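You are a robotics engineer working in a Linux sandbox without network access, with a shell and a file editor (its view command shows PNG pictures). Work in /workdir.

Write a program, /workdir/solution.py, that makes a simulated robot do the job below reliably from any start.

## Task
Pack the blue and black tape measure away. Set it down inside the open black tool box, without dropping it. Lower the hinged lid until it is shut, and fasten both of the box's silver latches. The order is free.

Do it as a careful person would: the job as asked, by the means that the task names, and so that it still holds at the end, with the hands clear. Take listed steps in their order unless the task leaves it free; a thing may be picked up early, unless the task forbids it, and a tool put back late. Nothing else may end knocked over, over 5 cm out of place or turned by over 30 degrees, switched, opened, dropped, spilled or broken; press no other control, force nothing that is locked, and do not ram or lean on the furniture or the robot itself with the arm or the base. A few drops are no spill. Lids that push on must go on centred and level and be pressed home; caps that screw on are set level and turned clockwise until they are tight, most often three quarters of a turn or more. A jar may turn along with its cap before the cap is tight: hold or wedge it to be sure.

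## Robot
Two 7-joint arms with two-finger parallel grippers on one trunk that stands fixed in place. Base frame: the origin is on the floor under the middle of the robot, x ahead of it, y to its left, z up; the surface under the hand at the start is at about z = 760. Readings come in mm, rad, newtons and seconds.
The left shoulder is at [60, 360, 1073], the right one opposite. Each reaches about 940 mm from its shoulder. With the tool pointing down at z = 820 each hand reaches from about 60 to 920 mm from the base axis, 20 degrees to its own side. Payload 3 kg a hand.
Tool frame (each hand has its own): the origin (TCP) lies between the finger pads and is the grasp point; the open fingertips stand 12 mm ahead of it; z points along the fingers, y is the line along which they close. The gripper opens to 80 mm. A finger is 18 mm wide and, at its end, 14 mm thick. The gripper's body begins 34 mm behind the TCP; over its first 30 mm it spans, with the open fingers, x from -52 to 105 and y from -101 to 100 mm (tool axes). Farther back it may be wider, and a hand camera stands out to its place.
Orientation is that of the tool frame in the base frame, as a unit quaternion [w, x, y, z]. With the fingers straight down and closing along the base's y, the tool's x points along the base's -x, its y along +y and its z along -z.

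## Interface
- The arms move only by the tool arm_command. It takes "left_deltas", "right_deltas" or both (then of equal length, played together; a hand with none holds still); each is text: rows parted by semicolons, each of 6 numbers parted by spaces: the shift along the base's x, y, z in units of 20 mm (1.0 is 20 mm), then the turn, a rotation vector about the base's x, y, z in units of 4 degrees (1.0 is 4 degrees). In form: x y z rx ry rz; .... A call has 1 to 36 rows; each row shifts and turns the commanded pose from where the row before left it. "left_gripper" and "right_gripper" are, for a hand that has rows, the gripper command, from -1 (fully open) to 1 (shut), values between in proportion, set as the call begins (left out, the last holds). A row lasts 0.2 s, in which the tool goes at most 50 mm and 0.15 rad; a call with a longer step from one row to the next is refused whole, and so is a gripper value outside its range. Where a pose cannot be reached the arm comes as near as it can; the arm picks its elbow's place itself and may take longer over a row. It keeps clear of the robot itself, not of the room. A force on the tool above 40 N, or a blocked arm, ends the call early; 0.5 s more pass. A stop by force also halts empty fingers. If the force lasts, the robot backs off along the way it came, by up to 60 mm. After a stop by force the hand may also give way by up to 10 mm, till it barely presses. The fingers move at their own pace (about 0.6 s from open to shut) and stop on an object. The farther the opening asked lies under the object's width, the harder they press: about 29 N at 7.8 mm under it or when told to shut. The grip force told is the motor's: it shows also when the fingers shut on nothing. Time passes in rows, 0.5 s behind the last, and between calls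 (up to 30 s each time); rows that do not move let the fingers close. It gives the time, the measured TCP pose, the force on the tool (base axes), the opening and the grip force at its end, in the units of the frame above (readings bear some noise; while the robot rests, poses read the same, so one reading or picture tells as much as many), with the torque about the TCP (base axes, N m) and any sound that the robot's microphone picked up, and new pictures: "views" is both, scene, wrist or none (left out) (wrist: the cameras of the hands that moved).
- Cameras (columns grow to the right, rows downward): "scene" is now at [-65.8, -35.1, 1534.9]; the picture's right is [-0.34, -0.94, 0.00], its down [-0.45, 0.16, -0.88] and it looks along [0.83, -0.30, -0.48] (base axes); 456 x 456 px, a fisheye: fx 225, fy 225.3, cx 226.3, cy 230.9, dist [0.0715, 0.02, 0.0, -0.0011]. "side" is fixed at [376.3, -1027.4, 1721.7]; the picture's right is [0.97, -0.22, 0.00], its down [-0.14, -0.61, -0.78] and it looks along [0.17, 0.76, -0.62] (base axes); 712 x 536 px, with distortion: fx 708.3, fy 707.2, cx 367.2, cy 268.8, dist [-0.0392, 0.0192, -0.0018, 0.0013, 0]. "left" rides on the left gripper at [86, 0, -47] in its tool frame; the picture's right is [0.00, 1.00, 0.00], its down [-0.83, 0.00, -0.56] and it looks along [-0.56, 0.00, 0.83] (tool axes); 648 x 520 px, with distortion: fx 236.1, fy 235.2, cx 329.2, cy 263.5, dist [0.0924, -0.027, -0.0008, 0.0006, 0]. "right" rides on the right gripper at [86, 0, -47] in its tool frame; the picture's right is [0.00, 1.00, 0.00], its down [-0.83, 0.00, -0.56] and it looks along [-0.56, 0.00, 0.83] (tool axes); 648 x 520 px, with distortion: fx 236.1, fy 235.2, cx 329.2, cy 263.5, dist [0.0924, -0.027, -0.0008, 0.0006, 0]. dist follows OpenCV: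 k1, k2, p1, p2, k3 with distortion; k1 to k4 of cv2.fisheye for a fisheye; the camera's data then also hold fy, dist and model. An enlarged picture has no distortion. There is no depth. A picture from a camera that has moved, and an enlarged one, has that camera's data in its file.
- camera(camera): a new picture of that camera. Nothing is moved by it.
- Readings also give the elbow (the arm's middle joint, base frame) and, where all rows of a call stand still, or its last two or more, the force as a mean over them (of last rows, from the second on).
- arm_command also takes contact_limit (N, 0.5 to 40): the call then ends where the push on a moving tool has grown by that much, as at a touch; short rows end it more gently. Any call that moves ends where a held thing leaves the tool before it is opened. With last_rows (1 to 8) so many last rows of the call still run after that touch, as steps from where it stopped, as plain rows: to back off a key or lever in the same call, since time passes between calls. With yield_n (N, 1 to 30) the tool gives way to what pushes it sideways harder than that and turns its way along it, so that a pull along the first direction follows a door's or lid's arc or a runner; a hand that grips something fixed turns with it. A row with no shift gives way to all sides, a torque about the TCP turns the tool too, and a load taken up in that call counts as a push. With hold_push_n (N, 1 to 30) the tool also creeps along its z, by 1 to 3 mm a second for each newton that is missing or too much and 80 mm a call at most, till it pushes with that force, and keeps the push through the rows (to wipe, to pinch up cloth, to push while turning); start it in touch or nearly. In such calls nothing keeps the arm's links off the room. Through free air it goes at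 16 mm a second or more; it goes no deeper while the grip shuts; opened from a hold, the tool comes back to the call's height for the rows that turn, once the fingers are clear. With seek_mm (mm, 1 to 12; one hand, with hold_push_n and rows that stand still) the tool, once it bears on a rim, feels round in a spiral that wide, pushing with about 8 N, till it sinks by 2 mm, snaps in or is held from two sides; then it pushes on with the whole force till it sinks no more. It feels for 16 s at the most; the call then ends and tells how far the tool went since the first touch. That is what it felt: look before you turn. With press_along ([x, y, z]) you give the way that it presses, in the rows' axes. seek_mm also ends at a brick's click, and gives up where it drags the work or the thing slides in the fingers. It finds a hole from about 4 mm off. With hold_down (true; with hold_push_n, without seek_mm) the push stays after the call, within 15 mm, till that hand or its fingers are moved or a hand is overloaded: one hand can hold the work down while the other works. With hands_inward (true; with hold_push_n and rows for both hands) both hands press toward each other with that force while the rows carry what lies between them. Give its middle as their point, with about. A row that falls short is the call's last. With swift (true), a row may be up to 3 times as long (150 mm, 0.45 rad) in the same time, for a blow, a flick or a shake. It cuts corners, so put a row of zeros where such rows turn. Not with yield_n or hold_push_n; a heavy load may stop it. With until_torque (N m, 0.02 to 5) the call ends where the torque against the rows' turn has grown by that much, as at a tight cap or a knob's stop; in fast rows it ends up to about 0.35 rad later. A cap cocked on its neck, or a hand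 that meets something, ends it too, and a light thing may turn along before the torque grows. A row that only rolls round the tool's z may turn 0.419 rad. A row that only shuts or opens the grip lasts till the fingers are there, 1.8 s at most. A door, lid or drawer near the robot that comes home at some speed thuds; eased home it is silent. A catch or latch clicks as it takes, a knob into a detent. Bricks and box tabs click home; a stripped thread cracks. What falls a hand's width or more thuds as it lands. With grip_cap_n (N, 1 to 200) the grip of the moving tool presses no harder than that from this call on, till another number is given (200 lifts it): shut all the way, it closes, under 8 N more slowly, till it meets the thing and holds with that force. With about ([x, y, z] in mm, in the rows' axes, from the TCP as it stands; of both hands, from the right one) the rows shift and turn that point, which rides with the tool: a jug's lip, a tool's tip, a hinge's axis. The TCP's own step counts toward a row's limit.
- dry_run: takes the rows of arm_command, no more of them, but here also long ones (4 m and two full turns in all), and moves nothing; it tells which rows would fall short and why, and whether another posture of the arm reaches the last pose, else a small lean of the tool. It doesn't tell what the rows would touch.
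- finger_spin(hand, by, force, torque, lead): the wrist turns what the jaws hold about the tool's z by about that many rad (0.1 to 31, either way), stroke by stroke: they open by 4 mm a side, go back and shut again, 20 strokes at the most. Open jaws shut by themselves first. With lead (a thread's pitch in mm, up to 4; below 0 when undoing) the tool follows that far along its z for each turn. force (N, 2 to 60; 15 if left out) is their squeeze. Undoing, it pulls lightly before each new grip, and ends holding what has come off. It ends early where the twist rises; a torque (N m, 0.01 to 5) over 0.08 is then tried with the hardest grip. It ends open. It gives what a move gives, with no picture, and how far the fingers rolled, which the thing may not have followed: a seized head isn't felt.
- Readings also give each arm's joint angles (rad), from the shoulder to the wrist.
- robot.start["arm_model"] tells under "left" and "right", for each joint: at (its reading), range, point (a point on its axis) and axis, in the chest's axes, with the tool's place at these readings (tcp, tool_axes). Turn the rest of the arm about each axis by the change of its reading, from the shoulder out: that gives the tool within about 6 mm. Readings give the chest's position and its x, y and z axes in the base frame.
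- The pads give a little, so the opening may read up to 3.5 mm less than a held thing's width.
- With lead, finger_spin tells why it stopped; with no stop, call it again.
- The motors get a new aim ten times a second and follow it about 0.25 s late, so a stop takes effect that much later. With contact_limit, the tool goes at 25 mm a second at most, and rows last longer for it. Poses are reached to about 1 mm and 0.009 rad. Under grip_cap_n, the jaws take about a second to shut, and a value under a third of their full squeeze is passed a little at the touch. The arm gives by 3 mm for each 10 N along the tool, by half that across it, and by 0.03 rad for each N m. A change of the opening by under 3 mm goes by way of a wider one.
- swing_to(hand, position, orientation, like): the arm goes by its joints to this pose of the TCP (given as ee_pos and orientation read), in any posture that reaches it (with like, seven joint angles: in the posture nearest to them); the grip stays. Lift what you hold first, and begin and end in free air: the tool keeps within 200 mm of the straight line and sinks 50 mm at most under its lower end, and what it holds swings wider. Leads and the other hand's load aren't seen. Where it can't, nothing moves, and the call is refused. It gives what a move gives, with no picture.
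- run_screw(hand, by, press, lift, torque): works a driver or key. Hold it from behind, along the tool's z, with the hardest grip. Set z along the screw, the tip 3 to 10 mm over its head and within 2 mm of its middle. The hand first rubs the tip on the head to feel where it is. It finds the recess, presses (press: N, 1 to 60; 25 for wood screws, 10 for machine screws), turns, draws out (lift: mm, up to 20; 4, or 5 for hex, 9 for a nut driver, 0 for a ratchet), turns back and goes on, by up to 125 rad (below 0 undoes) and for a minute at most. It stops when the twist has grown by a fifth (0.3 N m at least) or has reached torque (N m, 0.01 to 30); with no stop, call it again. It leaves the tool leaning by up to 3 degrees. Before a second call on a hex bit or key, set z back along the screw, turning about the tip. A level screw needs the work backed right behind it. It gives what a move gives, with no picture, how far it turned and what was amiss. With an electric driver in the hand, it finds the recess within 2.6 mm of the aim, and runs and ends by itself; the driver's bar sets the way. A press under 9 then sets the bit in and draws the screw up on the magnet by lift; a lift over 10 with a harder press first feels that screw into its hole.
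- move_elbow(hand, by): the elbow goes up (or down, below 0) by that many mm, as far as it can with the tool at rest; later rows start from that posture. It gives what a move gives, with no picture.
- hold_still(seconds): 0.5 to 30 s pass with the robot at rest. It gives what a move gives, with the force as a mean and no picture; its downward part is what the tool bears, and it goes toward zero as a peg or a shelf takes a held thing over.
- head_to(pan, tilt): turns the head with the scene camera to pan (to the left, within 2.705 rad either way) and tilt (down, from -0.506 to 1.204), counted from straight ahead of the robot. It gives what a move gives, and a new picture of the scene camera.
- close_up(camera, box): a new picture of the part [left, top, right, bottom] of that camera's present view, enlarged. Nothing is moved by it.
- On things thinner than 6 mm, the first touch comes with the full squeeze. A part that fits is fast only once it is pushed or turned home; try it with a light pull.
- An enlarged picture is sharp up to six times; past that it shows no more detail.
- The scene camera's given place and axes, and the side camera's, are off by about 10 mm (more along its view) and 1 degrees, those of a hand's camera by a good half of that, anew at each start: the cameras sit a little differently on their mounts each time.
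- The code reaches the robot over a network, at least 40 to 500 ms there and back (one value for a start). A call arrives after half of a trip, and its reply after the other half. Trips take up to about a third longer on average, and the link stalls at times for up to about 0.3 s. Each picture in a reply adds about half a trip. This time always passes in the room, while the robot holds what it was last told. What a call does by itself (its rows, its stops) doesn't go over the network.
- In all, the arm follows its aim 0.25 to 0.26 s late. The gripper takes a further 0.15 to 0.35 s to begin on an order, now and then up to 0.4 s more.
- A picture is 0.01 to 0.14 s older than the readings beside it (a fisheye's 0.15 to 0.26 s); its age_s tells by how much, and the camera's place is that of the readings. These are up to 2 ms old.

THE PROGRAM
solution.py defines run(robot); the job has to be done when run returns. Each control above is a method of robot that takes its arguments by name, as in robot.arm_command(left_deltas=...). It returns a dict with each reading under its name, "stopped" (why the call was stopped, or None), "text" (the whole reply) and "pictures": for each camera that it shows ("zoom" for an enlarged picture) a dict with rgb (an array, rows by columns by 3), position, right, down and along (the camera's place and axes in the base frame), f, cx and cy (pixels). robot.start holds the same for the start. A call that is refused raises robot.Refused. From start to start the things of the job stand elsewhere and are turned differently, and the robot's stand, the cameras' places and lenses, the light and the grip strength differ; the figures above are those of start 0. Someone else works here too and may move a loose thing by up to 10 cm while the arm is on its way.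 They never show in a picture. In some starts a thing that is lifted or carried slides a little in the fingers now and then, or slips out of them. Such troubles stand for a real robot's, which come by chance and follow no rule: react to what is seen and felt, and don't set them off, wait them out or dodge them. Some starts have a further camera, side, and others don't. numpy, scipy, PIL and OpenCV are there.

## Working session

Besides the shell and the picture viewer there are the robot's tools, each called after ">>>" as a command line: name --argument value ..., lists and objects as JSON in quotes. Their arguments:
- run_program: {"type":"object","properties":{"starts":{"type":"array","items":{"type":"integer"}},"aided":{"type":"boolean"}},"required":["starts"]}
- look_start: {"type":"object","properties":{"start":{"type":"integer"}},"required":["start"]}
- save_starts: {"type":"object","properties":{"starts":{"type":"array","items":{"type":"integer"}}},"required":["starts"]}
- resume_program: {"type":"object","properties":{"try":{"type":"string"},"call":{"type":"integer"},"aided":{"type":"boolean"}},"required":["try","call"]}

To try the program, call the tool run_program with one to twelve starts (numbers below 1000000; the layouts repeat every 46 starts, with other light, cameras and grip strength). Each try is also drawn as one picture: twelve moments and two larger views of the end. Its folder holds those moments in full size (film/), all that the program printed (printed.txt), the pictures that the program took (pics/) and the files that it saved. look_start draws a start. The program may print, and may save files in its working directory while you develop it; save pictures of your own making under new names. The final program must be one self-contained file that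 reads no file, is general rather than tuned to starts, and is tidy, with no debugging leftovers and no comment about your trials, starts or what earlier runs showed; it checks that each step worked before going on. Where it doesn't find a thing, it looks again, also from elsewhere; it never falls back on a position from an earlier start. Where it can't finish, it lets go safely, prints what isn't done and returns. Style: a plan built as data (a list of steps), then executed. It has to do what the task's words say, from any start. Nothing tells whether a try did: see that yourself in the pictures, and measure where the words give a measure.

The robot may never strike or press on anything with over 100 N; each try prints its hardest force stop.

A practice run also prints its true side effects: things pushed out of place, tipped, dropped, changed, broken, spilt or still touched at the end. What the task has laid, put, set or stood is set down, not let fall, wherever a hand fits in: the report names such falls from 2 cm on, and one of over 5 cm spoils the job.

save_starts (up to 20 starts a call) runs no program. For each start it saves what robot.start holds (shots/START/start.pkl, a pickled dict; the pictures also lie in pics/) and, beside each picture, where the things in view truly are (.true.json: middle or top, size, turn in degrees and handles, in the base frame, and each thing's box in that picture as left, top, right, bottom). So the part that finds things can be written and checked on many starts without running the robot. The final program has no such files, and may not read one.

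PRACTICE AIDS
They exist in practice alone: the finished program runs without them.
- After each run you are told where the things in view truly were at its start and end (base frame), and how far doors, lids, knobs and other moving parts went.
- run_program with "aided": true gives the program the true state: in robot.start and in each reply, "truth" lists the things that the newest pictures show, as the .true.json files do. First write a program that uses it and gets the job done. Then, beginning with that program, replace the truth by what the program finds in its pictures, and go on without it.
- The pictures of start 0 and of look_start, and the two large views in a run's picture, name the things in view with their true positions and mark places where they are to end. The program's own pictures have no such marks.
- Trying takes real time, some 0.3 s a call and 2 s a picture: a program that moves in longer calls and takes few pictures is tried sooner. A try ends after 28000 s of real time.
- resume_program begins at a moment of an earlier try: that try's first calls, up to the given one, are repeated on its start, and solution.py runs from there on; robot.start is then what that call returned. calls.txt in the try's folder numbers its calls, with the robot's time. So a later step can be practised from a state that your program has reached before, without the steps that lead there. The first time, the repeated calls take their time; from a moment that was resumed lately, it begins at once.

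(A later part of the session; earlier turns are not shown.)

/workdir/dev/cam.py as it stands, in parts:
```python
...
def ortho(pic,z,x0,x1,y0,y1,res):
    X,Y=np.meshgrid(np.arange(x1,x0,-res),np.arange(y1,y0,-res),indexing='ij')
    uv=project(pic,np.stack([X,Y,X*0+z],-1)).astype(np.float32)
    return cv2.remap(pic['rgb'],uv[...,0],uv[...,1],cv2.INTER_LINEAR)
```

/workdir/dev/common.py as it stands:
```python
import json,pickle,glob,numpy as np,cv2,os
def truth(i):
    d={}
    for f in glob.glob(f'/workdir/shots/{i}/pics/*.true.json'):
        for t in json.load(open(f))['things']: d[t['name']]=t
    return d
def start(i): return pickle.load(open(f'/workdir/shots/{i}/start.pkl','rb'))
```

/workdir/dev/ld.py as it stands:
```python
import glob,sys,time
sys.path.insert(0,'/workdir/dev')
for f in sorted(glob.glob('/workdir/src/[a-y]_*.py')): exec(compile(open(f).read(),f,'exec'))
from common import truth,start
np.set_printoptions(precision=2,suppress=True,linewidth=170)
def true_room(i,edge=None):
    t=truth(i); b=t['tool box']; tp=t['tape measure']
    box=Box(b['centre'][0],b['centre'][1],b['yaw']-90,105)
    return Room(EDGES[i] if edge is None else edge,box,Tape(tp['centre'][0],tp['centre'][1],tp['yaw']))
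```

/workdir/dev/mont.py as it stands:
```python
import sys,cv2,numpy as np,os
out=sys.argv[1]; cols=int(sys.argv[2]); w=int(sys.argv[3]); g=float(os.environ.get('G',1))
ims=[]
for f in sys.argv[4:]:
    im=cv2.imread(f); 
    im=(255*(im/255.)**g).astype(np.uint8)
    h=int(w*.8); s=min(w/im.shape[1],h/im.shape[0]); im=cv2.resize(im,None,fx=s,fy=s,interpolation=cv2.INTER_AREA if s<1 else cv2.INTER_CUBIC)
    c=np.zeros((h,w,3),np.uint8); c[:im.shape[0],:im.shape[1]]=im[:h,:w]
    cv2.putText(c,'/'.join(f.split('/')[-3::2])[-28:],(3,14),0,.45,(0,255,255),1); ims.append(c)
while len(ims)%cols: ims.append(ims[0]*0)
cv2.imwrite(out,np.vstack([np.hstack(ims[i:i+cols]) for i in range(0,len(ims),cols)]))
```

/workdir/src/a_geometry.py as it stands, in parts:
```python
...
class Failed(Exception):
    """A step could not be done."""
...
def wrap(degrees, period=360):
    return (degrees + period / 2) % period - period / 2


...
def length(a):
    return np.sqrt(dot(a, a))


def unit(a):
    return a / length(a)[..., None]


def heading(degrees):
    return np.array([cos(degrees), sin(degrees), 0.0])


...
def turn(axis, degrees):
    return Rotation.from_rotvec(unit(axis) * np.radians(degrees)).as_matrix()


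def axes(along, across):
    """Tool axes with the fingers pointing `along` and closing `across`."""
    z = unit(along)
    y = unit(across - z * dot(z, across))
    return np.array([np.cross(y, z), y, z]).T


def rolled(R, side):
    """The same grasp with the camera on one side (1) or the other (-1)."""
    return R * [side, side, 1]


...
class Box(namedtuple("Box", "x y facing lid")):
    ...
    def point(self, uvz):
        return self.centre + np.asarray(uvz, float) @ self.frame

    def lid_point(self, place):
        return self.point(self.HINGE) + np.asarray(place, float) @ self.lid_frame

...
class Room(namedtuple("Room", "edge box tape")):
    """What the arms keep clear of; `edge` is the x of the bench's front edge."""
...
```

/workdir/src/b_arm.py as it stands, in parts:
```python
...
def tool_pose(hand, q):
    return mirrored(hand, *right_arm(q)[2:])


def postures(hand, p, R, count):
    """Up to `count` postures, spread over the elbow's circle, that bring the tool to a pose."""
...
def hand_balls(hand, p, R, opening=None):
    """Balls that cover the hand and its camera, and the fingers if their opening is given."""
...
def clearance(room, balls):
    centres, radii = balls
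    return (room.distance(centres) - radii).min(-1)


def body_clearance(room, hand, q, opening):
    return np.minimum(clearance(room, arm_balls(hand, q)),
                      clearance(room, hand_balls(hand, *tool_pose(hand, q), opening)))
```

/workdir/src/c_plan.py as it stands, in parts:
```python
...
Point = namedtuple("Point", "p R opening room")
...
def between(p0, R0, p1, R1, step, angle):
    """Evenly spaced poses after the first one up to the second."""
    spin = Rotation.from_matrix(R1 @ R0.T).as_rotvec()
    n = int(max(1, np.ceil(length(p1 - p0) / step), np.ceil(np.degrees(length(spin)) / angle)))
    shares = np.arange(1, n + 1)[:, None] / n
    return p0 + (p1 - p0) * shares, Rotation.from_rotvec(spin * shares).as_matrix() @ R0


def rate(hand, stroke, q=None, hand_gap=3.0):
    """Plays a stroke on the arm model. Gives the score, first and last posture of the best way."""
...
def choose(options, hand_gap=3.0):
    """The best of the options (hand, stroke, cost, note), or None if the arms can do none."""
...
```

View /workdir/dev/out/o.png

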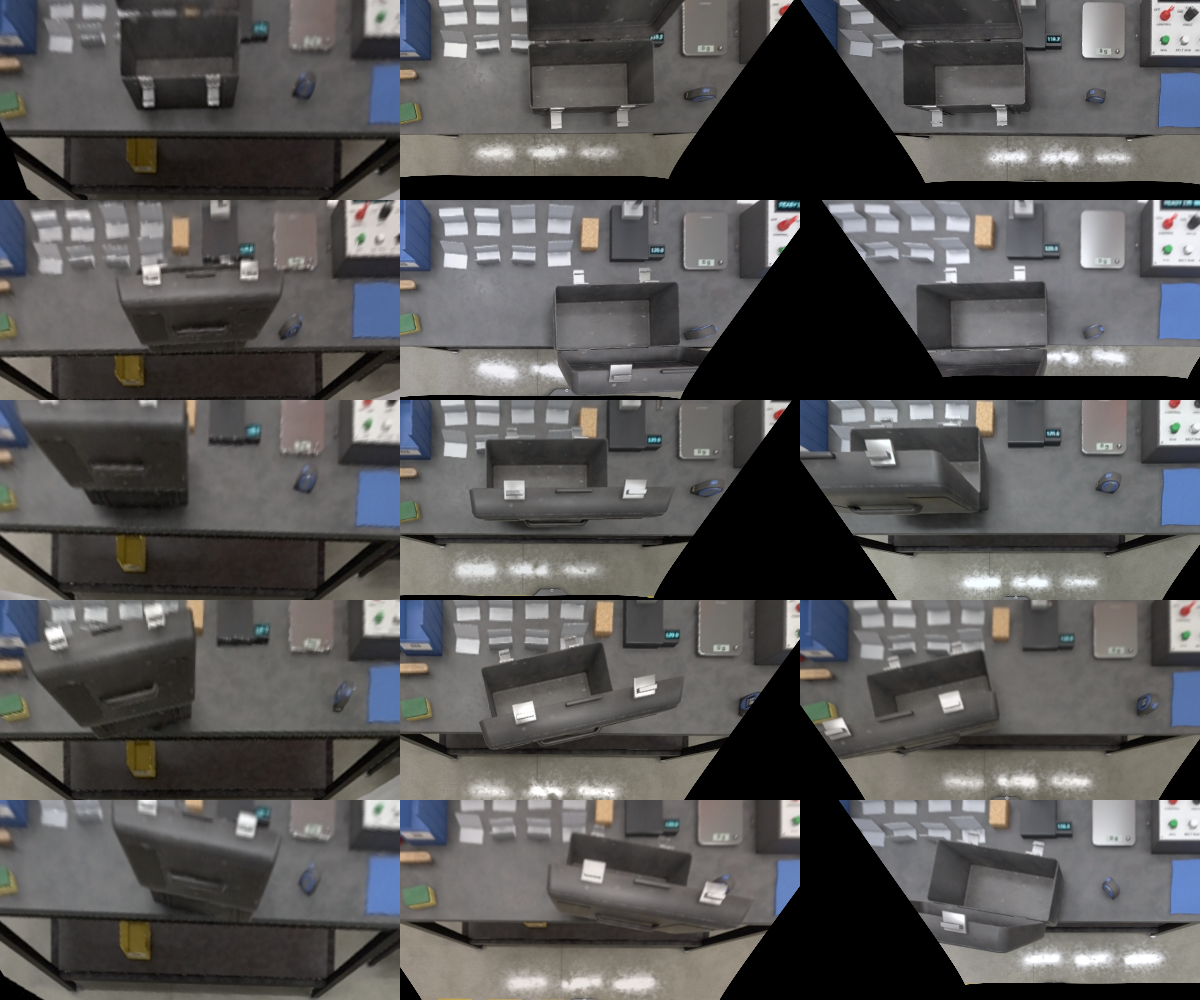

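```bash
cd /workdir; python3 - <<'E'
import sys; sys.path.insert(0,'dev')
from common import *; from cam import *
def g(i,c):
    o=ortho(start(i)['pictures'][c],760,300,1200,-900,900,2).astype(np.float32); o=cv2.GaussianBlur(o,(0,0),1.5)
    return o
o=g(7,'right'); 
# template: scale, front of control box and cloth
x=lambda X:int((1200-X)/2); y=lambda Y:int((900-Y)/2)
T=o[x(960):x(600),y(-520):y(-760)]
prof=o[:,y(-300):y(-700)].mean((1,2)); k=np.abs(np.diff(prof))[x(560):x(450)].argmax()+x(560); e0=1200-2*k-1; print(e0)
out={}
for i in range(46):
    r=cv2.matchTemplate(g(i,'right'),T,cv2.TM_CCOEFF_NORMED); _,m,_,l=cv2.minMaxLoc(r)
    out[i]=(e0+(x(960)-l[1])*2,(y(-520)-l[0])*2); b=truth(i)['tool box']
    print(i,out[i],round(m,2),'A' if b['yaw']>0 else 'F',round(b['centre'][0]-out[i][0]),end=' | ')
open('dev/ld.py','a').write('EDGES=%r\nYSHIFT=%r\n'%({i:int(v[0]) for i,v in out.items()},{i:int(v[1]) for i,v in out.items()}))
E
```

```text
517
0 (np.int64(557), 8) 0.99 F 192 | 1 (np.int64(541), 10) 0.99 A 136 | 2 (np.int64(661), -34) 0.94 F 117 | 3 (np.int64(571), 18) 0.98 A 132 | 4 (np.int64(581), 44) 0.97 F 111 | 5 (np.int64(629), -4) 0.98 F 85 | 6 (np.int64(593), -18) 0.95 F 93 | 7 (np.int64(517), 0) 1.0 A 87 | 8 (np.int64(587), 22) 0.97 F 174 | 9 (np.int64(629), 12) 0.82 F 121 | 10 (np.int64(579), 12) 0.98 A 106 | 11 (np.int64(579), -42) 0.97 F 121 | 12 (np.int64(589), 38) 0.97 A 147 | 13 (np.int64(573), 4) 0.99 F 111 | 14 (np.int64(581), 28) 0.97 A 115 | 15 (np.int64(601), 34) 0.97 A 104 | 16 (np.int64(577), -64) 0.97 F 113 | 17 (np.int64(655), -14) 0.96 F 85 | 18 (np.int64(589), -64) 0.98 A 153 | 19 (np.int64(579), -4) 0.99 F 127 | 20 (np.int64(527), 30) 0.98 F 87 | 21 (np.int64(599), -26) 0.96 A 154 | 22 (np.int64(619), 26) 0.98 F 162 | 23 (np.int64(573), 56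) 0.99 A 138 | 24 (np.int64(633), 34) 0.96 F 135 | 25 (np.int64(621), 34) 0.95 F 182 | 26 (np.int64(573), -70) 0.97 A 101 | 27 (np.int64(569), 48) 0.98 A 112 | 28 (np.int64(581), 58) 0.99 A 156 | 29 (np.int64(587), -44) 0.98 A 91 | 30 (np.int64(599), -42) 0.95 A 119 | 31 (np.int64(577), 60) 0.98 A 84 | 32 (np.int64(591), 52) 0.97 F 134 | 33 (np.int64(581), -2) 0.98 A 100 | 34 (np.int64(577), 8) 0.98 F 123 | 35 (np.int64(577), 80) 0.96 F 73 | 36 (np.int64(587), 24) 0.96 F 70 | 37 (np.int64(643), 50) 0.97 F 147 | 38 (np.int64(619), -26) 0.98 A 107 | 39 (np.int64(617), 10) 0.99 F 109 | 40 (np.int64(581), 0) 0.98 A 125 | 41 (np.int64(581), 2) 0.98 A 117 | 42 (np.int64(645), -68) 0.95 F 132 | 43 (np.int64(617), -48) 0.99 F 101 | 44 (np.int64(579), -38) 0.93 A 103 | 45 (np.int64(581), 62) 0.97 F 124 | 
```

```bash
cd /workdir; cat > dev/g1.py <<'E'
exec(open('/workdir/dev/ld.py').read())
def grasp(x,y,z,yaw,pitch,side):
    along=heading(yaw)*sin(pitch)-Z*cos(pitch)
    return np.array([x,y,z])-12*along, rolled(axes(along,heading(yaw+90)),side)
def pick_stroke(room,yaw,pitch,side):
    p,R=grasp(room.tape.x,room.tape.y,793.5,yaw,pitch,side); bare=room._replace(tape=None)
    return [Point(p-60*R[:,2]+Z*20,R,80,room),Point(p-45*R[:,2],R,80,room),Point(p,R,80,bare),Point(p+Z*140,R,32,bare)]
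def place_stroke(room,u,v,yaw,pitch,side):
    c=room.box.point((u,v,0)); p,R=grasp(c[0],c[1],800.5,yaw,pitch,side); bare=room._replace(tape=None)
    return [Point(p+Z*135,R,32,bare),Point(p,R,60,bare)]
def study(i,dy=0,hand='right'):
    room=true_room(i); picks={}
    for pitch,side,f in product((0,15,30,45,60),(1,-1),(0,180)):
        r=rate('right',pick_stroke(room,room.tape.yaw+f,pitch,side))
        if r and r[0]>picks.get((pitch,side),(-1,))[0]: picks[pitch,side]=r
    room=room._replace(box=room.box._replace(y=room.box.y+dy))
    b=room.box; sg=np.sign(b.v[1])*(1 if hand=='left' else -1); best=None
    for (pitch,side) in list(picks) or list(product((0,15,30,45,60),(1,-1))):
        for dyaw,f,u,v in product((-45,-30,-15,0,15,30,45),(0,180),(-45,-20,0,20,45),(90,70,30)):
            if pitch==0 and f: continue
            r=rate(hand,place_stroke(room,u,v*sg,b.facing+f+dyaw,pitch,side))
            if r:
                s=r[0]+(picks[pitch,side][0] if picks else 0)
                if best is None or s>best[0]: best=(round(s),pitch,side,dyaw+f,u,v,r[3],picks[pitch,side][3] if picks else None)
    return sorted(picks),best
if __name__=='__main__':
    for i in map(int,sys.argv[1:]):
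        t=time.time(); p,b=study(i); bx=true_room(i).box
        print(i,'A' if abs(bx.facing)<90 else 'F',(bx.x,bx.y),len(p),b,round(time.time()-t),flush=True)
E
(python3 dev/g1.py $(seq 0 2 45) > /tmp/a.txt & python3 dev/g1.py $(seq 1 2 45) > /tmp/b.txt; wait); sort -n /tmp/a.txt /tmp/b.txt | sed 's/np.float64//g'
```

```text
0 F (749.0, 85.0) 8 (309, 15, -1, 165, 0, 70, (13, 60, (0.4)), (31, 60, (0.4))) 6
1 A (677.0, 40.0) 8 (293, 30, 1, 150, -45, 30, (22, 23, (0.4)), (28, 60, (0.32))) 6
2 F (778.0, 229.0) 0 None 3
3 A (703.0, 10.0) 4 (250, 45, -1, 135, -45, 30, (6, 22, (0.39)), (15, 60, (0.4))) 3
4 F (692.0, 156.0) 8 (308, 15, -1, 165, 0, 70, (13, 60, (0.4)), (31, 60, (0.4))) 6
5 F (714.0, 65.0) 6 (314, 15, 1, 0, 45, 70, (19, 60, (0.4)), (22, 60, (0.32))) 5
6 F (686.0, -143.0) 8 (321, 15, 1, 0, 45, 30, (19, 60, (0.4)), (31, 60, (0.4))) 7
7 A (604.0, 0.0) 8 (311, 30, 1, 150, -45, 30, (22, 41, (0.4)), (28, 60, (0.4))) 7
8 F (761.0, 118.0) 9 (308, 15, -1, 195, 0, 70, (13, 57, (0.4)), (31, 60, (0.4))) 5
9 F (750.0, 50.0) 10 (315, 0, -1, -45, 0, 90, (16, 60, (0.4)), (32, 60, (0.4))) 7
10 A (685.0, 157.0) 8 None 4
11 F (700.0, 0.0) 7 (322, 15, 1, 0, 45, 70, (19, 60, (0.4)), (31, 60, (0.4))) 7
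12 A (736.0, 198.0) 9 None 4
13 F (684.0, 64.0) 10 (318, 15, 1, 0, 45, 70, (19, 60, (0.4)), (30, 60, (0.39))) 8
14 A (696.0, 233.0) 8 None 3
15 A (705.0, 173.0) 8 None 3
16 F (690.0, 114.0) 2 (231, 45, -1, 135, -45, 90, (6, 24, (0.32)), (11, 60, (0.32))) 1
17 F (740.0, 19.0) 0 (160, 15, 1, 0, 45, 70, (19, 60, (0.4)), None) 6
18 A (742.0, 37.0) 8 (250, 45, -1, 135, -45, 30, (6, 19, (0.26)), (26, 60, (0.4))) 5
19 F (706.0, 93.0) 8 (316, 15, 1, 0, 45, 70, (19, 60, (0.32)), (31, 60, (0.4))) 6
20 F (614.0, 155.0) 8 (321, 15, 1, 0, 45, 70, (19, 60, (0.4)), (26, 60, (0.4))) 6
21 A (753.0, 239.0) 8 None 3
22 F (781.0, 43.0) 7 (309, 15, -1, 165, 0, 70, (13, 60, (0.4)), (31, 60, (0.4))) 4
23 A (711.0, 110.0) 8 (221, 45, -1, 135, -45, 30, (6, 11, (0.09)), (26, 60, (0.4))) 5
24 F (768.0, 151.0) 8 (257, 15, -1, 180, 20, 70, (6, 60, (0.24)), (9, 60, (0.39))) 3
25 F (803.0, 289.0) 8 None 3
26 A (674.0, 229.0) 8 None 4
27 A (681.0, 156.0) 8 (264, 45, -1, 135, -45, 30, (6, 31, (0.29)), (26, 60, (0.4))) 5
28 A (737.0, 204.0) 8 None 3
29 A (678.0, -50.0) 8 (296, 30, 1, 150, -45, 30, (22, 20, (0.4)), (28, 60, (0.4))) 6
30 A (718.0, 235.0) 8 None 3
31 A (661.0, 52.0) 8 (280, 30, 1, 150, -45, 30, (22, 11, (0.4)), (18, 60, (0.36))) 5
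32 F (725.0, 178.0) 8 (304, 15, 1, 225, -20, 70, (12, 53, (0.4)), (31, 60, (0.4))) 5
33 A (681.0, 103.0) 8 (282, 30, 1, 150, -45, 30, (22, 16, (0.4)), (28, 60, (0.38))) 5
34 F (700.0, 50.0) 5 (296, 30, 1, 150, -45, 70, (22, 32, (0.4)), (24, 60, (0.29))) 4
35 F (650.0, -3.0) 0 (160, 15, 1, 0, 45, 70, (19, 60, (0.4)), None) 9
36 F (657.0, 191.0) 8 (314, 15, 1, 180, -45, 70, (19, 49, (0.4)), (31, 60, (0.4))) 6
37 F (790.0, 52.0) 8 (308, 15, -1, 195, 0, 70, (13, 57, (0.4)), (28, 60, (0.4))) 5
38 A (726.0, -45.0) 8 (290, 30, 1, 150, -45, 30, (22, 15, (0.4)), (28, 60, (0.4))) 5
39 F (726.0, -3.0) 0 (160, 15, 1, 0, 45, 70, (19, 60, (0.4)), None) 9
40 A (706.0, 204.0) 8 None 3
41 A (698.0, 97.0) 8 (306, 30, 1, 150, -45, 30, (22, 35, (0.4)), (28, 60, (0.4))) 6
42 F (777.0, 37.0) 8 (305, 15, 1, 225, -20, 70, (12, 55, (0.4)), (31, 60, (0.4))) 6
43 F (718.0, 35.0) 4 (304, 0, -1, 45, 0, 30, (16, 60, (0.4)), (15, 60, (0.4))) 3
44 A (682.0, -136.0) 7 (300, 30, 1, 150, -45, 30, (22, 40, (0.4)), (28, 60, (0.4))) 7
45 F (705.0, -37.0) 8 (307, 15, 1, 0, 45, 70, (19, 60, (0.4)), (13, 60, (0.4))) 5
```

```bash
cd /workdir; cat > dev/g2.py <<'E'
exec(open('/workdir/dev/g1.py').read().split("if __name__")[0])
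def study2(i):
    room=true_room(i); b=room.box; sg=np.sign(b.v[1]); places={}
    for pitch,side in product((0,15,30,45),(1,-1)):
        for dyaw,f,u,v in product((-45,-30,-15,0,15,30,45),(0,180),(-45,0,45),(90,70,30)):
            r=rate('left',place_stroke(room,u,v*sg,b.facing+f+dyaw,pitch,side))
            if r and r[0]>places.get((pitch,side),(-1,))[0]: places[pitch,side]=(r[0],dyaw+f,u,v,r[3])
    best=None
    for (pitch,side),pl in places.items():
        for dx,dv,yaw in product((50,90),(260,290,330),range(0,360,30)):
            c=b.centre-b.v*sg*dv; 
            rm=room._replace(tape=Tape(room.edge+dx,c[1],yaw))
            r=rate('left',pick_stroke(rm,yaw,pitch,side))
            if r and (best is None or r[0]+pl[0]>best[0]): best=(round(r[0]+pl[0]),pitch,side,rm.tape,r[3],pl[1:])
    return best
for i in map(int,sys.argv[1:]):
    t=time.time(); b=study2(i); bx=true_room(i).box
    print(i,'A' if abs(bx.facing)<90 else 'F',(bx.x,bx.y),b,round(time.time()-t),flush=True)
E
(python3 dev/g2.py 10 12 14 15 21 26 23 18 > /tmp/a.txt & python3 dev/g2.py 28 30 40 2 25 27 33 3 > /tmp/b.txt; wait); sort -n /tmp/a.txt /tmp/b.txt | sed 's/np.float64//g'
```

```text
2 F (778.0, 229.0) (322, 15, 1, Tape(x=711, y=(-97.78846268471824), yaw=300), (23, 60, (0.4)), (0, 45, 70, (19, 60, (0.4)))) 6
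3 A (703.0, 10.0) None 3
10 A (685.0, 157.0) (233, 45, -1, Tape(x=629, y=(-164.54212137912765), yaw=30), (17, 11, (0.4)), (225, -45, 30, (6, 38, (0.4)))) 5
12 A (736.0, 198.0) None 3
14 A (696.0, 233.0) (280, 30, 1, Tape(x=671, y=(-93.78846268471824), yaw=30), (28, 24, (0.33)), (210, -45, 30, (22, 36, (0.4)))) 5
15 A (705.0, 173.0) (271, 30, 1, Tape(x=651, y=(-156.79897291630158), yaw=30), (28, 31, (0.27)), (210, -45, 30, (22, 25, (0.4)))) 4
18 A (742.0, 37.0) None 2
21 A (753.0, 239.0) (271, 30, 1, Tape(x=689, y=(-90.94973940160912), yaw=30), (28, 46, (0.33)), (210, -45, 30, (22, 9, (0.4)))) 3
23 A (711.0, 110.0) (246, 30, 1, Tape(x=623, y=(-179.95583159535346), yaw=30), (18, 13, (0.27)), (210, -45, 30, (22, 19, (0.4)))) 3
25 F (803.0, 289.0) (321, 15, 1, Tape(x=671, y=(-39.744250370276006), yaw=300), (31, 60, (0.4)), (0, 45, 30, (19, 60, (0.38)))) 7
26 A (674.0, 229.0) (271, 30, -1, Tape(x=623, y=(-92.54212137912765), yaw=60), (28, 40, (0.4)), (210, -45, 30, (5, 46, (0.4)))) 4
27 A (681.0, 156.0) (269, 30, 1, Tape(x=659, y=(-132.89646244660622), yaw=30), (21, 16, (0.33)), (210, -45, 30, (22, 31, (0.4)))) 4
28 A (737.0, 204.0) (274, 30, 1, Tape(x=671, y=(-126.0), yaw=30), (28, 50, (0.27)), (210, -45, 30, (22, 15, (0.4)))) 5
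30 A (718.0, 235.0) (283, 30, 1, Tape(x=689, y=(-94.19613658574201), yaw=30), (28, 39, (0.33)), (210, -45, 30, (22, 26, (0.4)))) 4
33 A (681.0, 103.0) (253, 30, 1, Tape(x=631, y=(-183.42961877258995), yaw=30), (28, 10, (0.3)), (210, -45, 30, (22, 24, (0.4)))) 3
40 A (706.0, 204.0) (279, 30, 1, Tape(x=671, y=(-125.54774646900938), yaw=30), (28, 30, (0.33)), (210, -45, 30, (22, 29, (0.4)))) 4
```

```bash
cd /workdir; cat >> src/c_plan.py <<'E'
def route(hand, start, goal, room, opening):
    """Postures to pass through, in straight joint moves, from one posture to another; or None."""
    def gaps(corners):
        shares = np.linspace(0, 1, 14)[:, None]
        q = corners[:, :-1, None] * (1 - shares) + corners[:, 1:, None] * shares
        return body_clearance(room, hand, q.reshape(-1, 7), opening).reshape(len(corners), -1)

    rng = np.random.default_rng(0)
    corners = np.linspace(start, goal, 4)
    direct = gaps(corners[None])[0]
    ends = min(direct[0], direct[-1])
    if direct.min() >= min(45, ends - 1):
        return [goal]
    for spread in (0.5, 0.4, 0.3, 0.2, 0.12):
        tries = np.tile(corners, (70, 1, 1))
        tries[1:, 1:3] += spread * rng.normal(size=(69, 2, 7))
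        tries[:, 1:3] = np.clip(tries[:, 1:3], JOINT_LOW + 0.1, JOINT_HIGH - 0.1)
        gap = gaps(tries)
        best = ((np.maximum(55 - gap, 0) ** 2).mean(1) / 20 + length(np.diff(tries, axis=1)).sum(1)).argmin()
        corners = tries[best]
    return list(corners[1:]) if gap[best].min() >= min(20, ends - 4) else None


E
cat > src/d_robot.py <<'E'
# ---------------------------------------------------------------- moving the arms

class Arms:
    """The robot's controls, with the latest readings and each hand's commanded pose."""

    def __init__(self, robot):
        self.robot = robot
        self.reading = robot.start
        self.aim = {hand: self.pose(hand) for hand in HANDS}

    def call(self, control, **arguments):
        try:
            self.reading = getattr(self.robot, control)(**arguments)
        except self.robot.Refused as refusal:
            raise Failed(f"{control} was refused: {refusal}") from None
        return self.reading

    def pose(self, hand):
        w, x, y, z = self.reading[hand + "_orientation"]
        return np.array(self.reading[hand + "_ee_pos"]), Rotation.from_quat([x, y, z, w]).as_matrix()

    def joints(self, hand):
        return np.array(self.reading[hand + "_joint angles"])

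    def opening(self, hand):
        return self.reading[hand + "_opening"]

    def move(self, hand, poses, step=30.0, angle=6.0, **options):
        """Moves the tool straight through the poses. Tells whether it went all the way."""
        path = [self.aim[hand]]
        for pose in poses:
            path += zip(*between(*path[-1], pose[0], pose[1], step, angle))
        rows = [np.r_[(b[0] - a[0]) / 20, Rotation.from_matrix(b[1] @ a[1].T).as_rotvec(degrees=True) / 4]
                for a, b in zip(path, path[1:])]
        for first in range(0, len(rows), 36):
            text = ";".join(" ".join(f"{x:.4f}" for x in row) for row in rows[first:first + 36])
            if self.call("arm_command", **{hand + "_deltas": text}, **options)["stopped"]:
                self.aim[hand] = self.pose(hand)
                return False
        arrived = length(self.pose(hand)[0] - path[-1][0]) < 12
        self.aim[hand] = path[-1] if arrived else self.pose(hand)
        return arrived

    def grip(self, hand, opening, **options):
        self.move(hand, [self.aim[hand]], **{hand + "_gripper": 1 - opening / 40}, **options)
        return self.opening(hand)

    def travel(self, hand, goal, room):
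        """Takes the arm to a posture through free air, in short joint moves."""
        corners = route(hand, self.joints(hand), goal, room, self.opening(hand))
        if corners is None:
            raise Failed(f"the {hand} arm finds no free way")
        for corner in corners:
            start = self.joints(hand)
            pieces = int(np.ceil(np.abs(corner - start).max() / 0.7 + 1e-6))
            for q in np.linspace(start, corner, pieces + 1)[1:]:
                (p,), (R,) = tool_pose(hand, q[None])
                x, y, z, w = Rotation.from_matrix(R).as_quat().tolist()
                reply = self.call("swing_to", hand=hand, position=p.tolist(), orientation=[w, x, y, z],
                                  like=q.tolist())
                self.aim[hand] = self.pose(hand) if reply["stopped"] else (p, R)
                if reply["stopped"]:
                    raise Failed(f"the {hand} arm was stopped on its way")


E
cat > dev/probe_lib.py <<'E'
def true_state(r):
    t={x['name']:x for x in r.get('truth',[])}
    o=[]
    for n,k in [('tool box','box'),('tool box lid','lid'),('left tool box latch','L'),('right tool box latch','R'),('tape measure','tape')]:
        if n in t: o.append(f"{k}={t[n]['now']}" if 'now' in t[n] else f"{k}={t[n]['centre']}/{t[n]['yaw']}/{t[n]['tilt']}")
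    return ' '.join(o)+' '+str(r.get('heard',''))
def true_box(r):
    t={x['name']:x for x in r['truth']}; b=t['tool box']
    return Box(b['centre'][0],b['centre'][1],b['yaw']-90,t['tool box lid']['now'] if 'tool box lid' in t else 0)
def true_tape(r):
    t={x['name']:x for x in r['truth']}; b=t['tape measure']
    return Tape(b['centre'][0],b['centre'][1],b['yaw'])
def say(a,h,tag=''):
    r=a.reading; p,R=a.pose(h)
    print(tag,'t',r['time_s'],'err',(p-a.aim[h][0]).round(1),round(Rotation.from_matrix(R@a.aim[h][1].T).magnitude()*57.3,1),'F',r[h+'_wrist_force'],'T',r[h+'_ft_torque'],'open',r[h+'_opening'],(r['stopped'] or '')[:70],true_state(r))
def park(a,h,room):
    s=1 if h=='left' else -1
    c=choose([(h,[Point(np.array([400,s*540,1280.]),axes(-Z,Y),80,room)],0,None)]); a.travel(h,c.q,room)
np.set_printoptions(precision=2,suppress=True,linewidth=170)
E
cat > dev/mk.sh <<'E'
mk () { ( cat src/[a-y]_*.py dev/probe_lib.py; cat ) > solution.py; }
E
cat > /tmp/h.py <<'E'
def handle_pose(box,tilt,yaw,side,back=0,depth=76):
    e,v,n=box.lid_frame
    R=rolled(turn(v,tilt)@turn(e,yaw)@axes(-n,e),side)
    return box.lid_point((106,0,depth))-back*R[:,2],R
def close_options(room):
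    for hand,tilt,yaw,side in product(HANDS,(0,15,30),(-45,-30,-15,0,15,30,45),(1,-1)):
        st=[Point(*handle_pose(room.box,tilt,yaw,side,70),60,room)]
        for a in np.linspace(room.box.lid,0,8):
            rm=room._replace(box=room.box._replace(lid=a)); f=a/105
            st.append(Point(*handle_pose(rm.box,tilt*f,yaw*f,side),None,rm))
        yield hand,st,tilt*.5+abs(yaw)*.1,(tilt,yaw,side)
E
python3 - <<'E'
exec(open('/workdir/dev/ld.py').read()); exec(open('/tmp/h.py').read())
for i in range(46):
    r=true_room(i)
    if abs(r.box.facing)<90:
        c=choose(close_options(r)); print(i,r.box[:3],c and (c.hand,round(c.score),c.note,c.q))
E
```

```text
1 (677.0, 40.0, -9.0) ('right', 119, ((0, 0, -1), (26, 10, np.float64(0.4))), array([ 0.5 ,  0.78,  0.82,  2.23, -2.17,  2.2 ,  1.01]))
3 (703.0, 10.0, -2.0) ('left', 142, ((0, 0, 1), (26, 37, np.float64(0.4))), array([ 0.3 ,  0.51,  0.77,  2.61, -2.32,  2.01,  1.21]))
7 (604.0, 0.0, 2.0) None
10 (685.0, 157.0, 13.0) ('left', 122, ((0, 15, 1), (21, 13, np.float64(0.4))), array([ 0.09,  0.85,  1.05,  2.45, -2.01,  2.47,  1.21]))
12 (736.0, 198.0, -10.0) ('left', 117, ((0, 15, 1), (21, 42, np.float64(0.09))), array([-0.4 ,  0.38,  0.94,  2.94, -2.63,  2.01,  1.39]))
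14 (696.0, 233.0, 8.0) ('left', 122, ((0, 15, 1), (21, 20, np.float64(0.3))), array([-0.03,  0.54,  0.97,  2.73, -2.  ,  2.21,  1.39]))
15 (705.0, 173.0, -2.0) ('left', 128, ((0, 15, 1), (21, 33, np.float64(0.24))), array([ 0.16,  0.38,  0.78,  2.79, -2.09,  2.02,  1.44]))
18 (742.0, 37.0, -7.0) ('left', 154, ((0, 15, 1), (21, 60, np.float64(0.4))), array([ 0.14,  0.59,  0.85,  2.54, -2.3 ,  2.07,  1.21]))
21 (753.0, 239.0, 1.0) ('left', 142, ((0, 15, 1), (21, 57, np.float64(0.24))), array([-0.16,  0.41,  0.84,  2.8 , -2.31,  2.01,  1.39]))
23 (711.0, 110.0, -1.0) ('left', 139, ((0, 15, 1), (21, 33, np.float64(0.4))), array([ 0.13,  0.56,  0.89,  2.63, -2.11,  2.15,  1.3 ]))
26 (674.0, 229.0, 13.0) ('left', 99, ((0, 0, 1), (26, 11, np.float64(0.15))), array([-0.32,  0.77,  1.14,  2.89, -2.44,  2.43,  1.13]))
27 (681.0, 156.0, -5.0) ('left', 102, ((0, 15, 1), (21, 10, np.float64(0.18))), array([ 0.04,  0.42,  0.93,  2.86, -2.11,  2.1 ,  1.44]))
28 (737.0, 204.0, 0.0) ('left', 141, ((0, 15, 1), (21, 52, np.float64(0.27))), array([ 0.05,  0.38,  0.76,  2.77, -2.19,  2.  ,  1.42]))
29 (678.0, -50.0, 7.0) ('left', 119, ((0, 0, 1), (26, 10, np.float64(0.4))), array([ 0.39,  0.85,  0.92,  2.27, -2.3 ,  2.26,  0.96]))
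30 (718.0, 235.0, 4.0) ('left', 135, ((0, 15, 1), (21, 43, np.float64(0.25))), array([-0.03,  0.43,  0.87,  2.79, -2.11,  2.08,  1.42]))
31 (661.0, 52.0, 7.0) ('right', 86, ((0, 15, -1), (12, 22, np.float64(0.09))), array([ 0.2 ,  0.42,  0.81,  2.76, -2.68,  1.91,  1.19]))
33 (681.0, 103.0, -9.0) ('right', 109, ((0, 0, -1), (26, 14, np.float64(0.21))), array([ 0.65,  0.85,  0.73,  2.02, -2.18,  2.15,  0.93]))
38 (726.0, -45.0, -10.0) ('right', 154, ((0, 0, -1), (26, 57, np.float64(0.4))), array([ 0.26,  0.7 ,  0.85,  2.4 , -2.26,  2.15,  1.07]))
40 (706.0, 204.0, 3.0) ('left', 126, ((0, 15, 1), (21, 35, np.float64(0.23))), array([-0.35,  0.8 ,  1.14,  2.81, -2.42,  2.41,  1.16]))
41 (698.0, 97.0, -21.0) ('right', 117, ((0, 15, 1), (21, 44, np.float64(0.08))), array([ 0.62,  0.89,  0.73,  1.93, -2.31,  2.07, -2.35]))
44 (682.0, -136.0, -14.0) ('right', 122, ((0, 0, -1), (26, 13, np.float64(0.4))), array([-0.02,  0.83,  1.08,  2.62, -2.31,  2.41,  1.07]))
```

```bash
cd /workdir; cat >> dev/probe_lib.py <<'E'
CAM_T=np.array([[0,1,0],[-.8268,0,-.5625],[-.5625,0,.8268]]).T
def look_at(a,h,cam,target,room,boxes=()):
    opts=[]
    al=unit(target-cam); r0=unit(np.cross(al,Z+1e-3*X))
    for roll in range(0,360,30):
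        r=turn(al,roll)@r0; R=np.array([r,np.cross(al,r),al]).T@CAM_T.T
        R=Rotation.from_matrix(R).as_matrix()
        opts.append((h,[Point(cam-R@[86,0,-47],R,80,room)],abs(wrap(roll,180))*.3,roll))
    c=choose(opts,15); print('look',c and c.note)
    if c is None: return
    a.travel(h,c.q,room); a.robot.camera(camera=h)
    for b in boxes: a.robot.close_up(camera=h,box=b)
E
. dev/mk.sh; mk <<'E'
def run(robot):
    a=Arms(robot); box=true_box(robot.start); room=Room(599,box,true_tape(robot.start))
    park(a,'left',room)
    bx=[[229,183,429,343]]
    lp=box.lid_point
    look_at(a,'right',lp((235,-260,25)),lp((215,0,25)),room,[[289,231,369,295]])
    look_at(a,'right',lp((330,-60,20)),lp((210,-20,20)),room)
    look_at(a,'right',lp((230,-40,200)),lp((210,-20,20)),room)
    look_at(a,'right',lp((106,-300,90)),lp((106,0,70)),room,bx)
    look_at(a,'right',lp((106,-40,250)),lp((106,0,70)),room)
    look_at(a,'right',lp((330,-30,110)),lp((106,0,70)),room,bx)
    print(a.reading['text'])
E
```

```text
(no output)
```

>>> run_program --starts '[21]' --aided true

```text
start 21: the program crashed; ended at 36 s after 25 calls; force stops 0; side effects: none; picture: runs/016_start21/film.png
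truly, at the start (base frame, mm): tape measure middle [745.0, -411.0, 793.0], turned 77.0 degrees; tool box middle [753.0, 239.0, 821.0], turned 91.0 degrees; tool box lid middle [578.0, 236.0, 978.0], turned to 105.0 degrees (shut 0.0, open 105.0); left tool box latch middle [890.0, 129.0, 855.0], turned to 90.0 degrees (shut 0.0, open 90.0); right tool box latch middle [886.0, 353.0, 855.0], turned to 90.0 degrees (shut 0.0, open 90.0)
truly, at the end (base frame, mm): tape measure middle [745.0, -411.0, 793.0], turned 77.0 degrees; tool box middle [753.0, 239.0, 821.0], turned 91.0 degrees; tool box lid middle [578.0, 236.0, 978.0], turned to 105.0 degrees (shut 0.0, open 105.0); left tool box latch middle [890.0, 129.0, 855.0], turned to 90.0 degrees (shut 0.0, open 90.0); right tool box latch middle [886.0, 353.0, 855.0], turned to 90.0 degrees (shut 0.0, open 90.0)
truly, parts that move: tool box lid turns from 0 (shut) to 105 (open) degrees: 105 at the start, 105 to 105 on the way, 105 at the end; left tool box latch turns from 0 (shut) to 90 (open) degrees: 90 at the start, 90 to 90 on the way, 90 at the end; right tool box latch turns from 0 (shut) to 90 (open) degrees: 90 at the start, 90 to 90 on the way, 90 at the end; parts scale tare button slides from 0 (shut) to 2 (open) mm: -0 at the start, -0 to -0 on the way, -0 at the end; bend key slides from 0 (shut) to 5 (open) mm: -0 at the start, -0 to -0 on the way, -0 at the end; gauge slider slides from 0 (shut) to 98 (open) mm: 0 at the start, 0 to 0 on the way, 0 at the end
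look (180, (48, 60, np.float64(0.4)))
look (60, (18, 60, np.float64(0.4)))
look (180, (60, 60, np.float64(0.4)))
look (30, (21, 60, np.float64(0.4)))
Traceback (most recent call last):
  File "solution.py", line 462, in run
    look_at(a,'right',lp((106,-300,90)),lp((106,0,70)),room,bx)
    ~~~~~~~^^^^^^^^^^^^^^^^^^^^^^^^^^^^^^^^^^^^^^^^^^^^^^^^^^^^
  File "solution.py", line 452, in look_at
    a.travel(h,c.q,room); a.robot.camera(camera=h)
    ~~~~~~~~^^^^^^^^^^^^
  File "solution.py", line 416, in travel
    reply = self.call("swing_to", hand=hand, position=p.tolist(), orientation=[w, x, y, z],
  File "solution.py", line 372, in call
    raise Failed(f"{control} was refused: {refusal}") from None
<run_path>.Failed: swing_to was refused: it found no way there; nothing moved
```

```bash
cd /workdir; ls runs/016_start21/pics/*.png; cat runs/016_start21/calls.txt | tr '\n' ';'; G=0.6 python3 dev/mont.py dev/out/m.png 2 600 $(ls runs/016_start21/pics/*.png | grep -v 000_)
```

```text
runs/016_start21/pics/000_left.png
runs/016_start21/pics/000_right.png
runs/016_start21/pics/000_scene.png
runs/016_start21/pics/000_side.png
runs/016_start21/pics/009_right.png
runs/016_start21/pics/010_zoom.png
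runs/016_start21/pics/017_right.png
runs/016_start21/pics/023_right.png
1 2.2 s swing_to;2 5.2 s swing_to;3 6.5 s swing_to;4 8.0 s swing_to;5 9.5 s swing_to;6 11.2 s swing_to;7 11.2 s camera;8 11.3 s close_up;9 13.8 s swing_to;10 15.6 s swing_to;11 17.0 s swing_to;12 18.5 s swing_to;13 20.2 s swing_to;14 20.2 s camera;15 22.0 s swing_to;16 23.7 s swing_to;17 25.4 s swing_to;18 27.1 s swing_to;19 27.2 s camera;20 29.9 s swing_to;21 31.5 s swing_to;22 33.1 s swing_to;23 34.6 s swing_to;24 36.0 s swing_to;
```

View /workdir/dev/out/m.png

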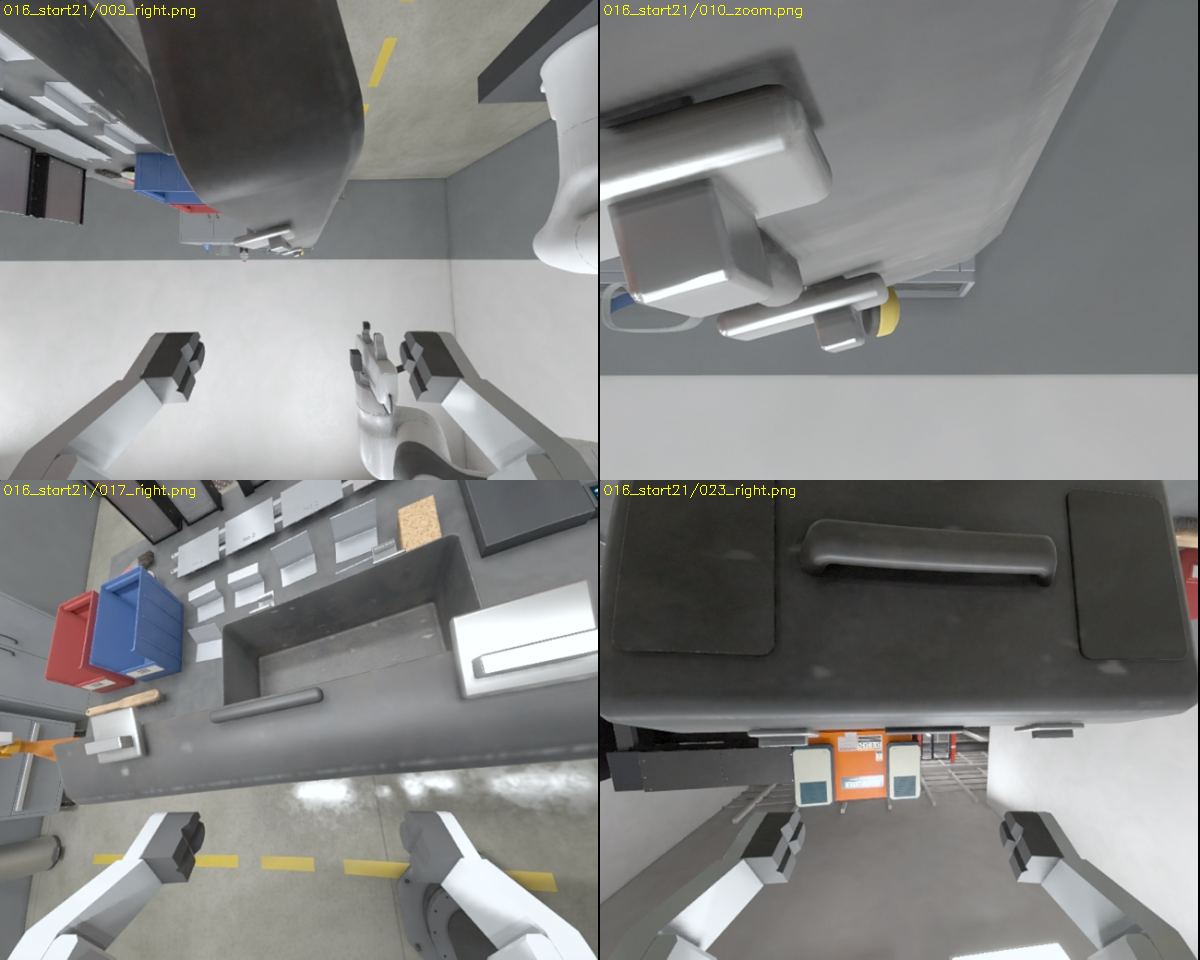

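```bash
cd /workdir; cat > /tmp/h.py <<'E'
def fork_pose(box,end,along,yaw,tilt,side,overlap=18,drop=0,back=0):
    e,v,n=box.lid_frame
    level=-end*v*cos(yaw)-e*sin(yaw)
    R=rolled(axes(level*cos(tilt)-n*sin(tilt),n),side)
    up=n*cos(tilt)+level*sin(tilt)
    tip=box.lid_point((along,end*(200-overlap),-drop))
    return tip+40*up-(12+back)*R[:,2],R
def fork_options(room,lid0):
    room=room._replace(box=room.box._replace(lid=lid0),tape=None)
    for hand,end,y0,y1,side in product(HANDS,(1,-1),(-20,0,20,35),(-20,0,20),(1,-1)):
        if (room.box.v[1]*end>0)!=(hand=='left'): continue
        st=[Point(*fork_pose(room.box,end,170,y0,0,side,drop=12,back=60),80,room)]
        for a in np.linspace(lid0,7,8):
            rm=room._replace(box=room.box._replace(lid=a)); f=np.clip((lid0-a)/(lid0-7),0,1); t=np.interp(a,[10,55],[30,0])
            st.append(Point(*fork_pose(rm.box,end,170,y0+(y1-y0)*f,t,side,drop=np.interp(a,[10,55],[8,12])),None,rm))
        st.append(Point(*fork_pose(rm.box,end,170,y1,30,side,overlap=-50,drop=20),None,rm))
        yield hand,st,abs(y1)*.3+abs(y0)*.1,(end,y0,y1,side)
E
cat > /tmp/r.py <<'E'
exec(open('/workdir/dev/ld.py').read()); exec(open('/tmp/h.py').read())
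for i in map(int,sys.argv[1:]):
    r=true_room(i); o=[]
    for l in (105,80):
        c=choose(fork_options(r,l)); o.append(c and (c.hand[0],round(c.score),c.note))
    print(i,r.box[:3],*o)
E
(python3 /tmp/r.py $(seq 0 2 45) > /tmp/a.txt & python3 /tmp/r.py $(seq 1 2 45) > /tmp/b.txt; wait); sort -n /tmp/a.txt /tmp/b.txt | sed 's/np.float64//g; s/\.0,/,/g; s/[(),]//g'
```

```text
0 749 85 -178.0 None None
1 677 40 -9.0 None None
2 778 229 -188.0 None None
3 703 10 -2.0 None None
4 692 156 -171.0 None None
5 714 65 -182.0 None None
6 686 -143 -161.0 None None
7 604 0 2.0 None None
8 761 118 -183.0 None None
9 750 50 -180.0 None None
10 685 157 13.0 None None
11 700 0 -180.0 None None
12 736 198 -10.0 None None
13 684 64 -162.0 None None
14 696 233 8.0 None None
15 705 173 -2.0 None None
16 690 114 -190.0 None None
17 740 19 -181.0 None None
18 742 37 -7.0 None None
19 706 93 -176.0 None None
20 614 155 -172.0 None None
21 753 239 1.0 None None
22 781 43 -183.0 None None
23 711 110 -1.0 None None
24 768 151 -168.0 None None
25 803 289 -185.0 None None
26 674 229 13.0 None None
27 681 156 -5.0 None None
28 737 204 0.0 None None
29 678 -50 7.0 None None
30 718 235 4.0 None None
31 661 52 7.0 None None
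32 725 178 -193.0 None None
33 681 103 -9.0 None None
34 700 50 -180.0 None None
35 650 -3 -179.0 None None
36 657 191 -182.0 None None
37 790 52 -183.0 None None
38 726 -45 -10.0 None None
39 726 -3 -193.0 None None
40 706 204 3.0 None None
41 698 97 -21.0 None None
42 777 37 -185.0 None None
43 718 35 -171.0 None None
44 682 -136 -14.0 None None
45 705 -37 -185.0 None None
```

```bash
cd /workdir; sed -i 's/np.linspace(lid0,7,8)/np.linspace(lid0,7,int(lid0\/7))/' /tmp/h.py; python3 - <<'E'
exec(open('/workdir/dev/ld.py').read()); exec(open('/tmp/h.py').read())
r=true_room(20)
for hand,st,c,note in list(fork_options(r,105))[:18]:
    print(hand,note,np.array([clearance(p.room,hand_balls(hand,p.p,p.R,p.opening)) for p in st]).round(),[len(postures(hand,p.p,p.R,16)) for p in st[::3]])
E
```

```text
left (-1, -20, -20, 1) [ 43.  -3.  -3.  -3.  -3.  -3.  -3.  -3.  -3.  -5.  -9. -13. -17. -18. -14. -11.  38.] [16, 16, 16, 16, 16, 16]
left (-1, -20, -20, -1) [43. 17. 17. 17. 17. 17. 17. 17. 17. 14. 10.  5.  1. -2. -4. -7. 53.] [16, 16, 16, 16, 16, 16]
left (-1, -20, 0, 1) [43. -3.  0.  3.  6.  8. 11. 13. 16. 16. 14. 12. 10.  6.  3.  1. 54.] [16, 16, 16, 16, 16, 16]
left (-1, -20, 0, -1) [43. 17. 19. 20. 21. 23. 24. 26. 27. 24. 19. 14. 10.  6.  3.  1. 54.] [16, 16, 16, 16, 16, 16]
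left (-1, -20, 20, 1) [43. -3.  3.  8. 13. 19. 24. 28. 28. 24. 19. 14.  9.  5.  1.  0. 53.] [16, 16, 16, 16, 16, 16]
left (-1, -20, 20, -1) [43. 17. 20. 23. 26. 27. 28. 28. 28. 24. 19. 14.  9.  5.  1.  0. 53.] [16, 16, 16, 16, 16, 16]
left (-1, 0, -20, 1) [ 46.  28.  28.  28.  26.  24.  21.  19.  16.  11.   4.  -3. -10. -16. -14. -11.  38.] [16, 16, 16, 16, 16, 16]
left (-1, 0, -20, -1) [46. 28. 28. 28. 28. 28. 28. 27. 27. 22. 17. 11.  5. -0. -3. -7. 53.] [16, 16, 16, 16, 16, 16]
left (-1, 0, 0, 1) [46. 28. 28. 28. 28. 28. 28. 28. 28. 24. 19. 14. 10.  6.  3.  1. 54.] [16, 16, 16, 16, 16, 16]
left (-1, 0, 0, -1) [46. 28. 28. 28. 28. 28. 28. 28. 28. 24. 19. 14. 10.  6.  3.  1. 54.] [16, 16, 16, 16, 16, 16]
left (-1, 0, 20, 1) [46. 28. 28. 28. 28. 28. 28. 27. 27. 23. 18. 13.  8.  4.  1.  0. 53.] [16, 16, 16, 16, 16, 16]
left (-1, 0, 20, -1) [46. 28. 28. 28. 28. 28. 28. 27. 27. 23. 18. 13.  8.  4.  1.  0. 53.] [16, 16, 16, 16, 16, 16]
left (-1, 20, -20, 1) [ 43.  24.  25.  26.  27.  27.  28.  28.  28.  24.  17.   8.  -2. -12. -14. -11.  38.] [16, 16, 16, 16, 16, 16]
left (-1, 20, -20, -1) [43. 24. 25. 26. 27. 27. 28. 28. 28. 24. 19. 14.  9.  2. -2. -7. 53.] [16, 16, 16, 16, 16, 16]
left (-1, 20, 0, 1) [43. 24. 24. 25. 26. 26. 26. 27. 27. 24. 19. 14. 10.  6.  3.  1. 54.] [16, 16, 16, 16, 16, 16]
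left (-1, 20, 0, -1) [43. 24. 25. 25. 26. 26. 26. 27. 27. 24. 19. 14. 10.  6.  3.  1. 54.] [16, 16, 16, 16, 16, 16]
left (-1, 20, 20, 1) [43. 24. 24. 24. 24. 24. 24. 24. 24. 20. 16. 11.  7.  4.  1.  0. 53.] [16, 16, 16, 16, 16, 16]
left (-1, 20, 20, -1) [43. 24. 24. 24. 24. 24. 24. 24. 24. 21. 16. 11.  7.  4.  1.  0. 53.] [16, 16, 16, 16, 16, 16]
```

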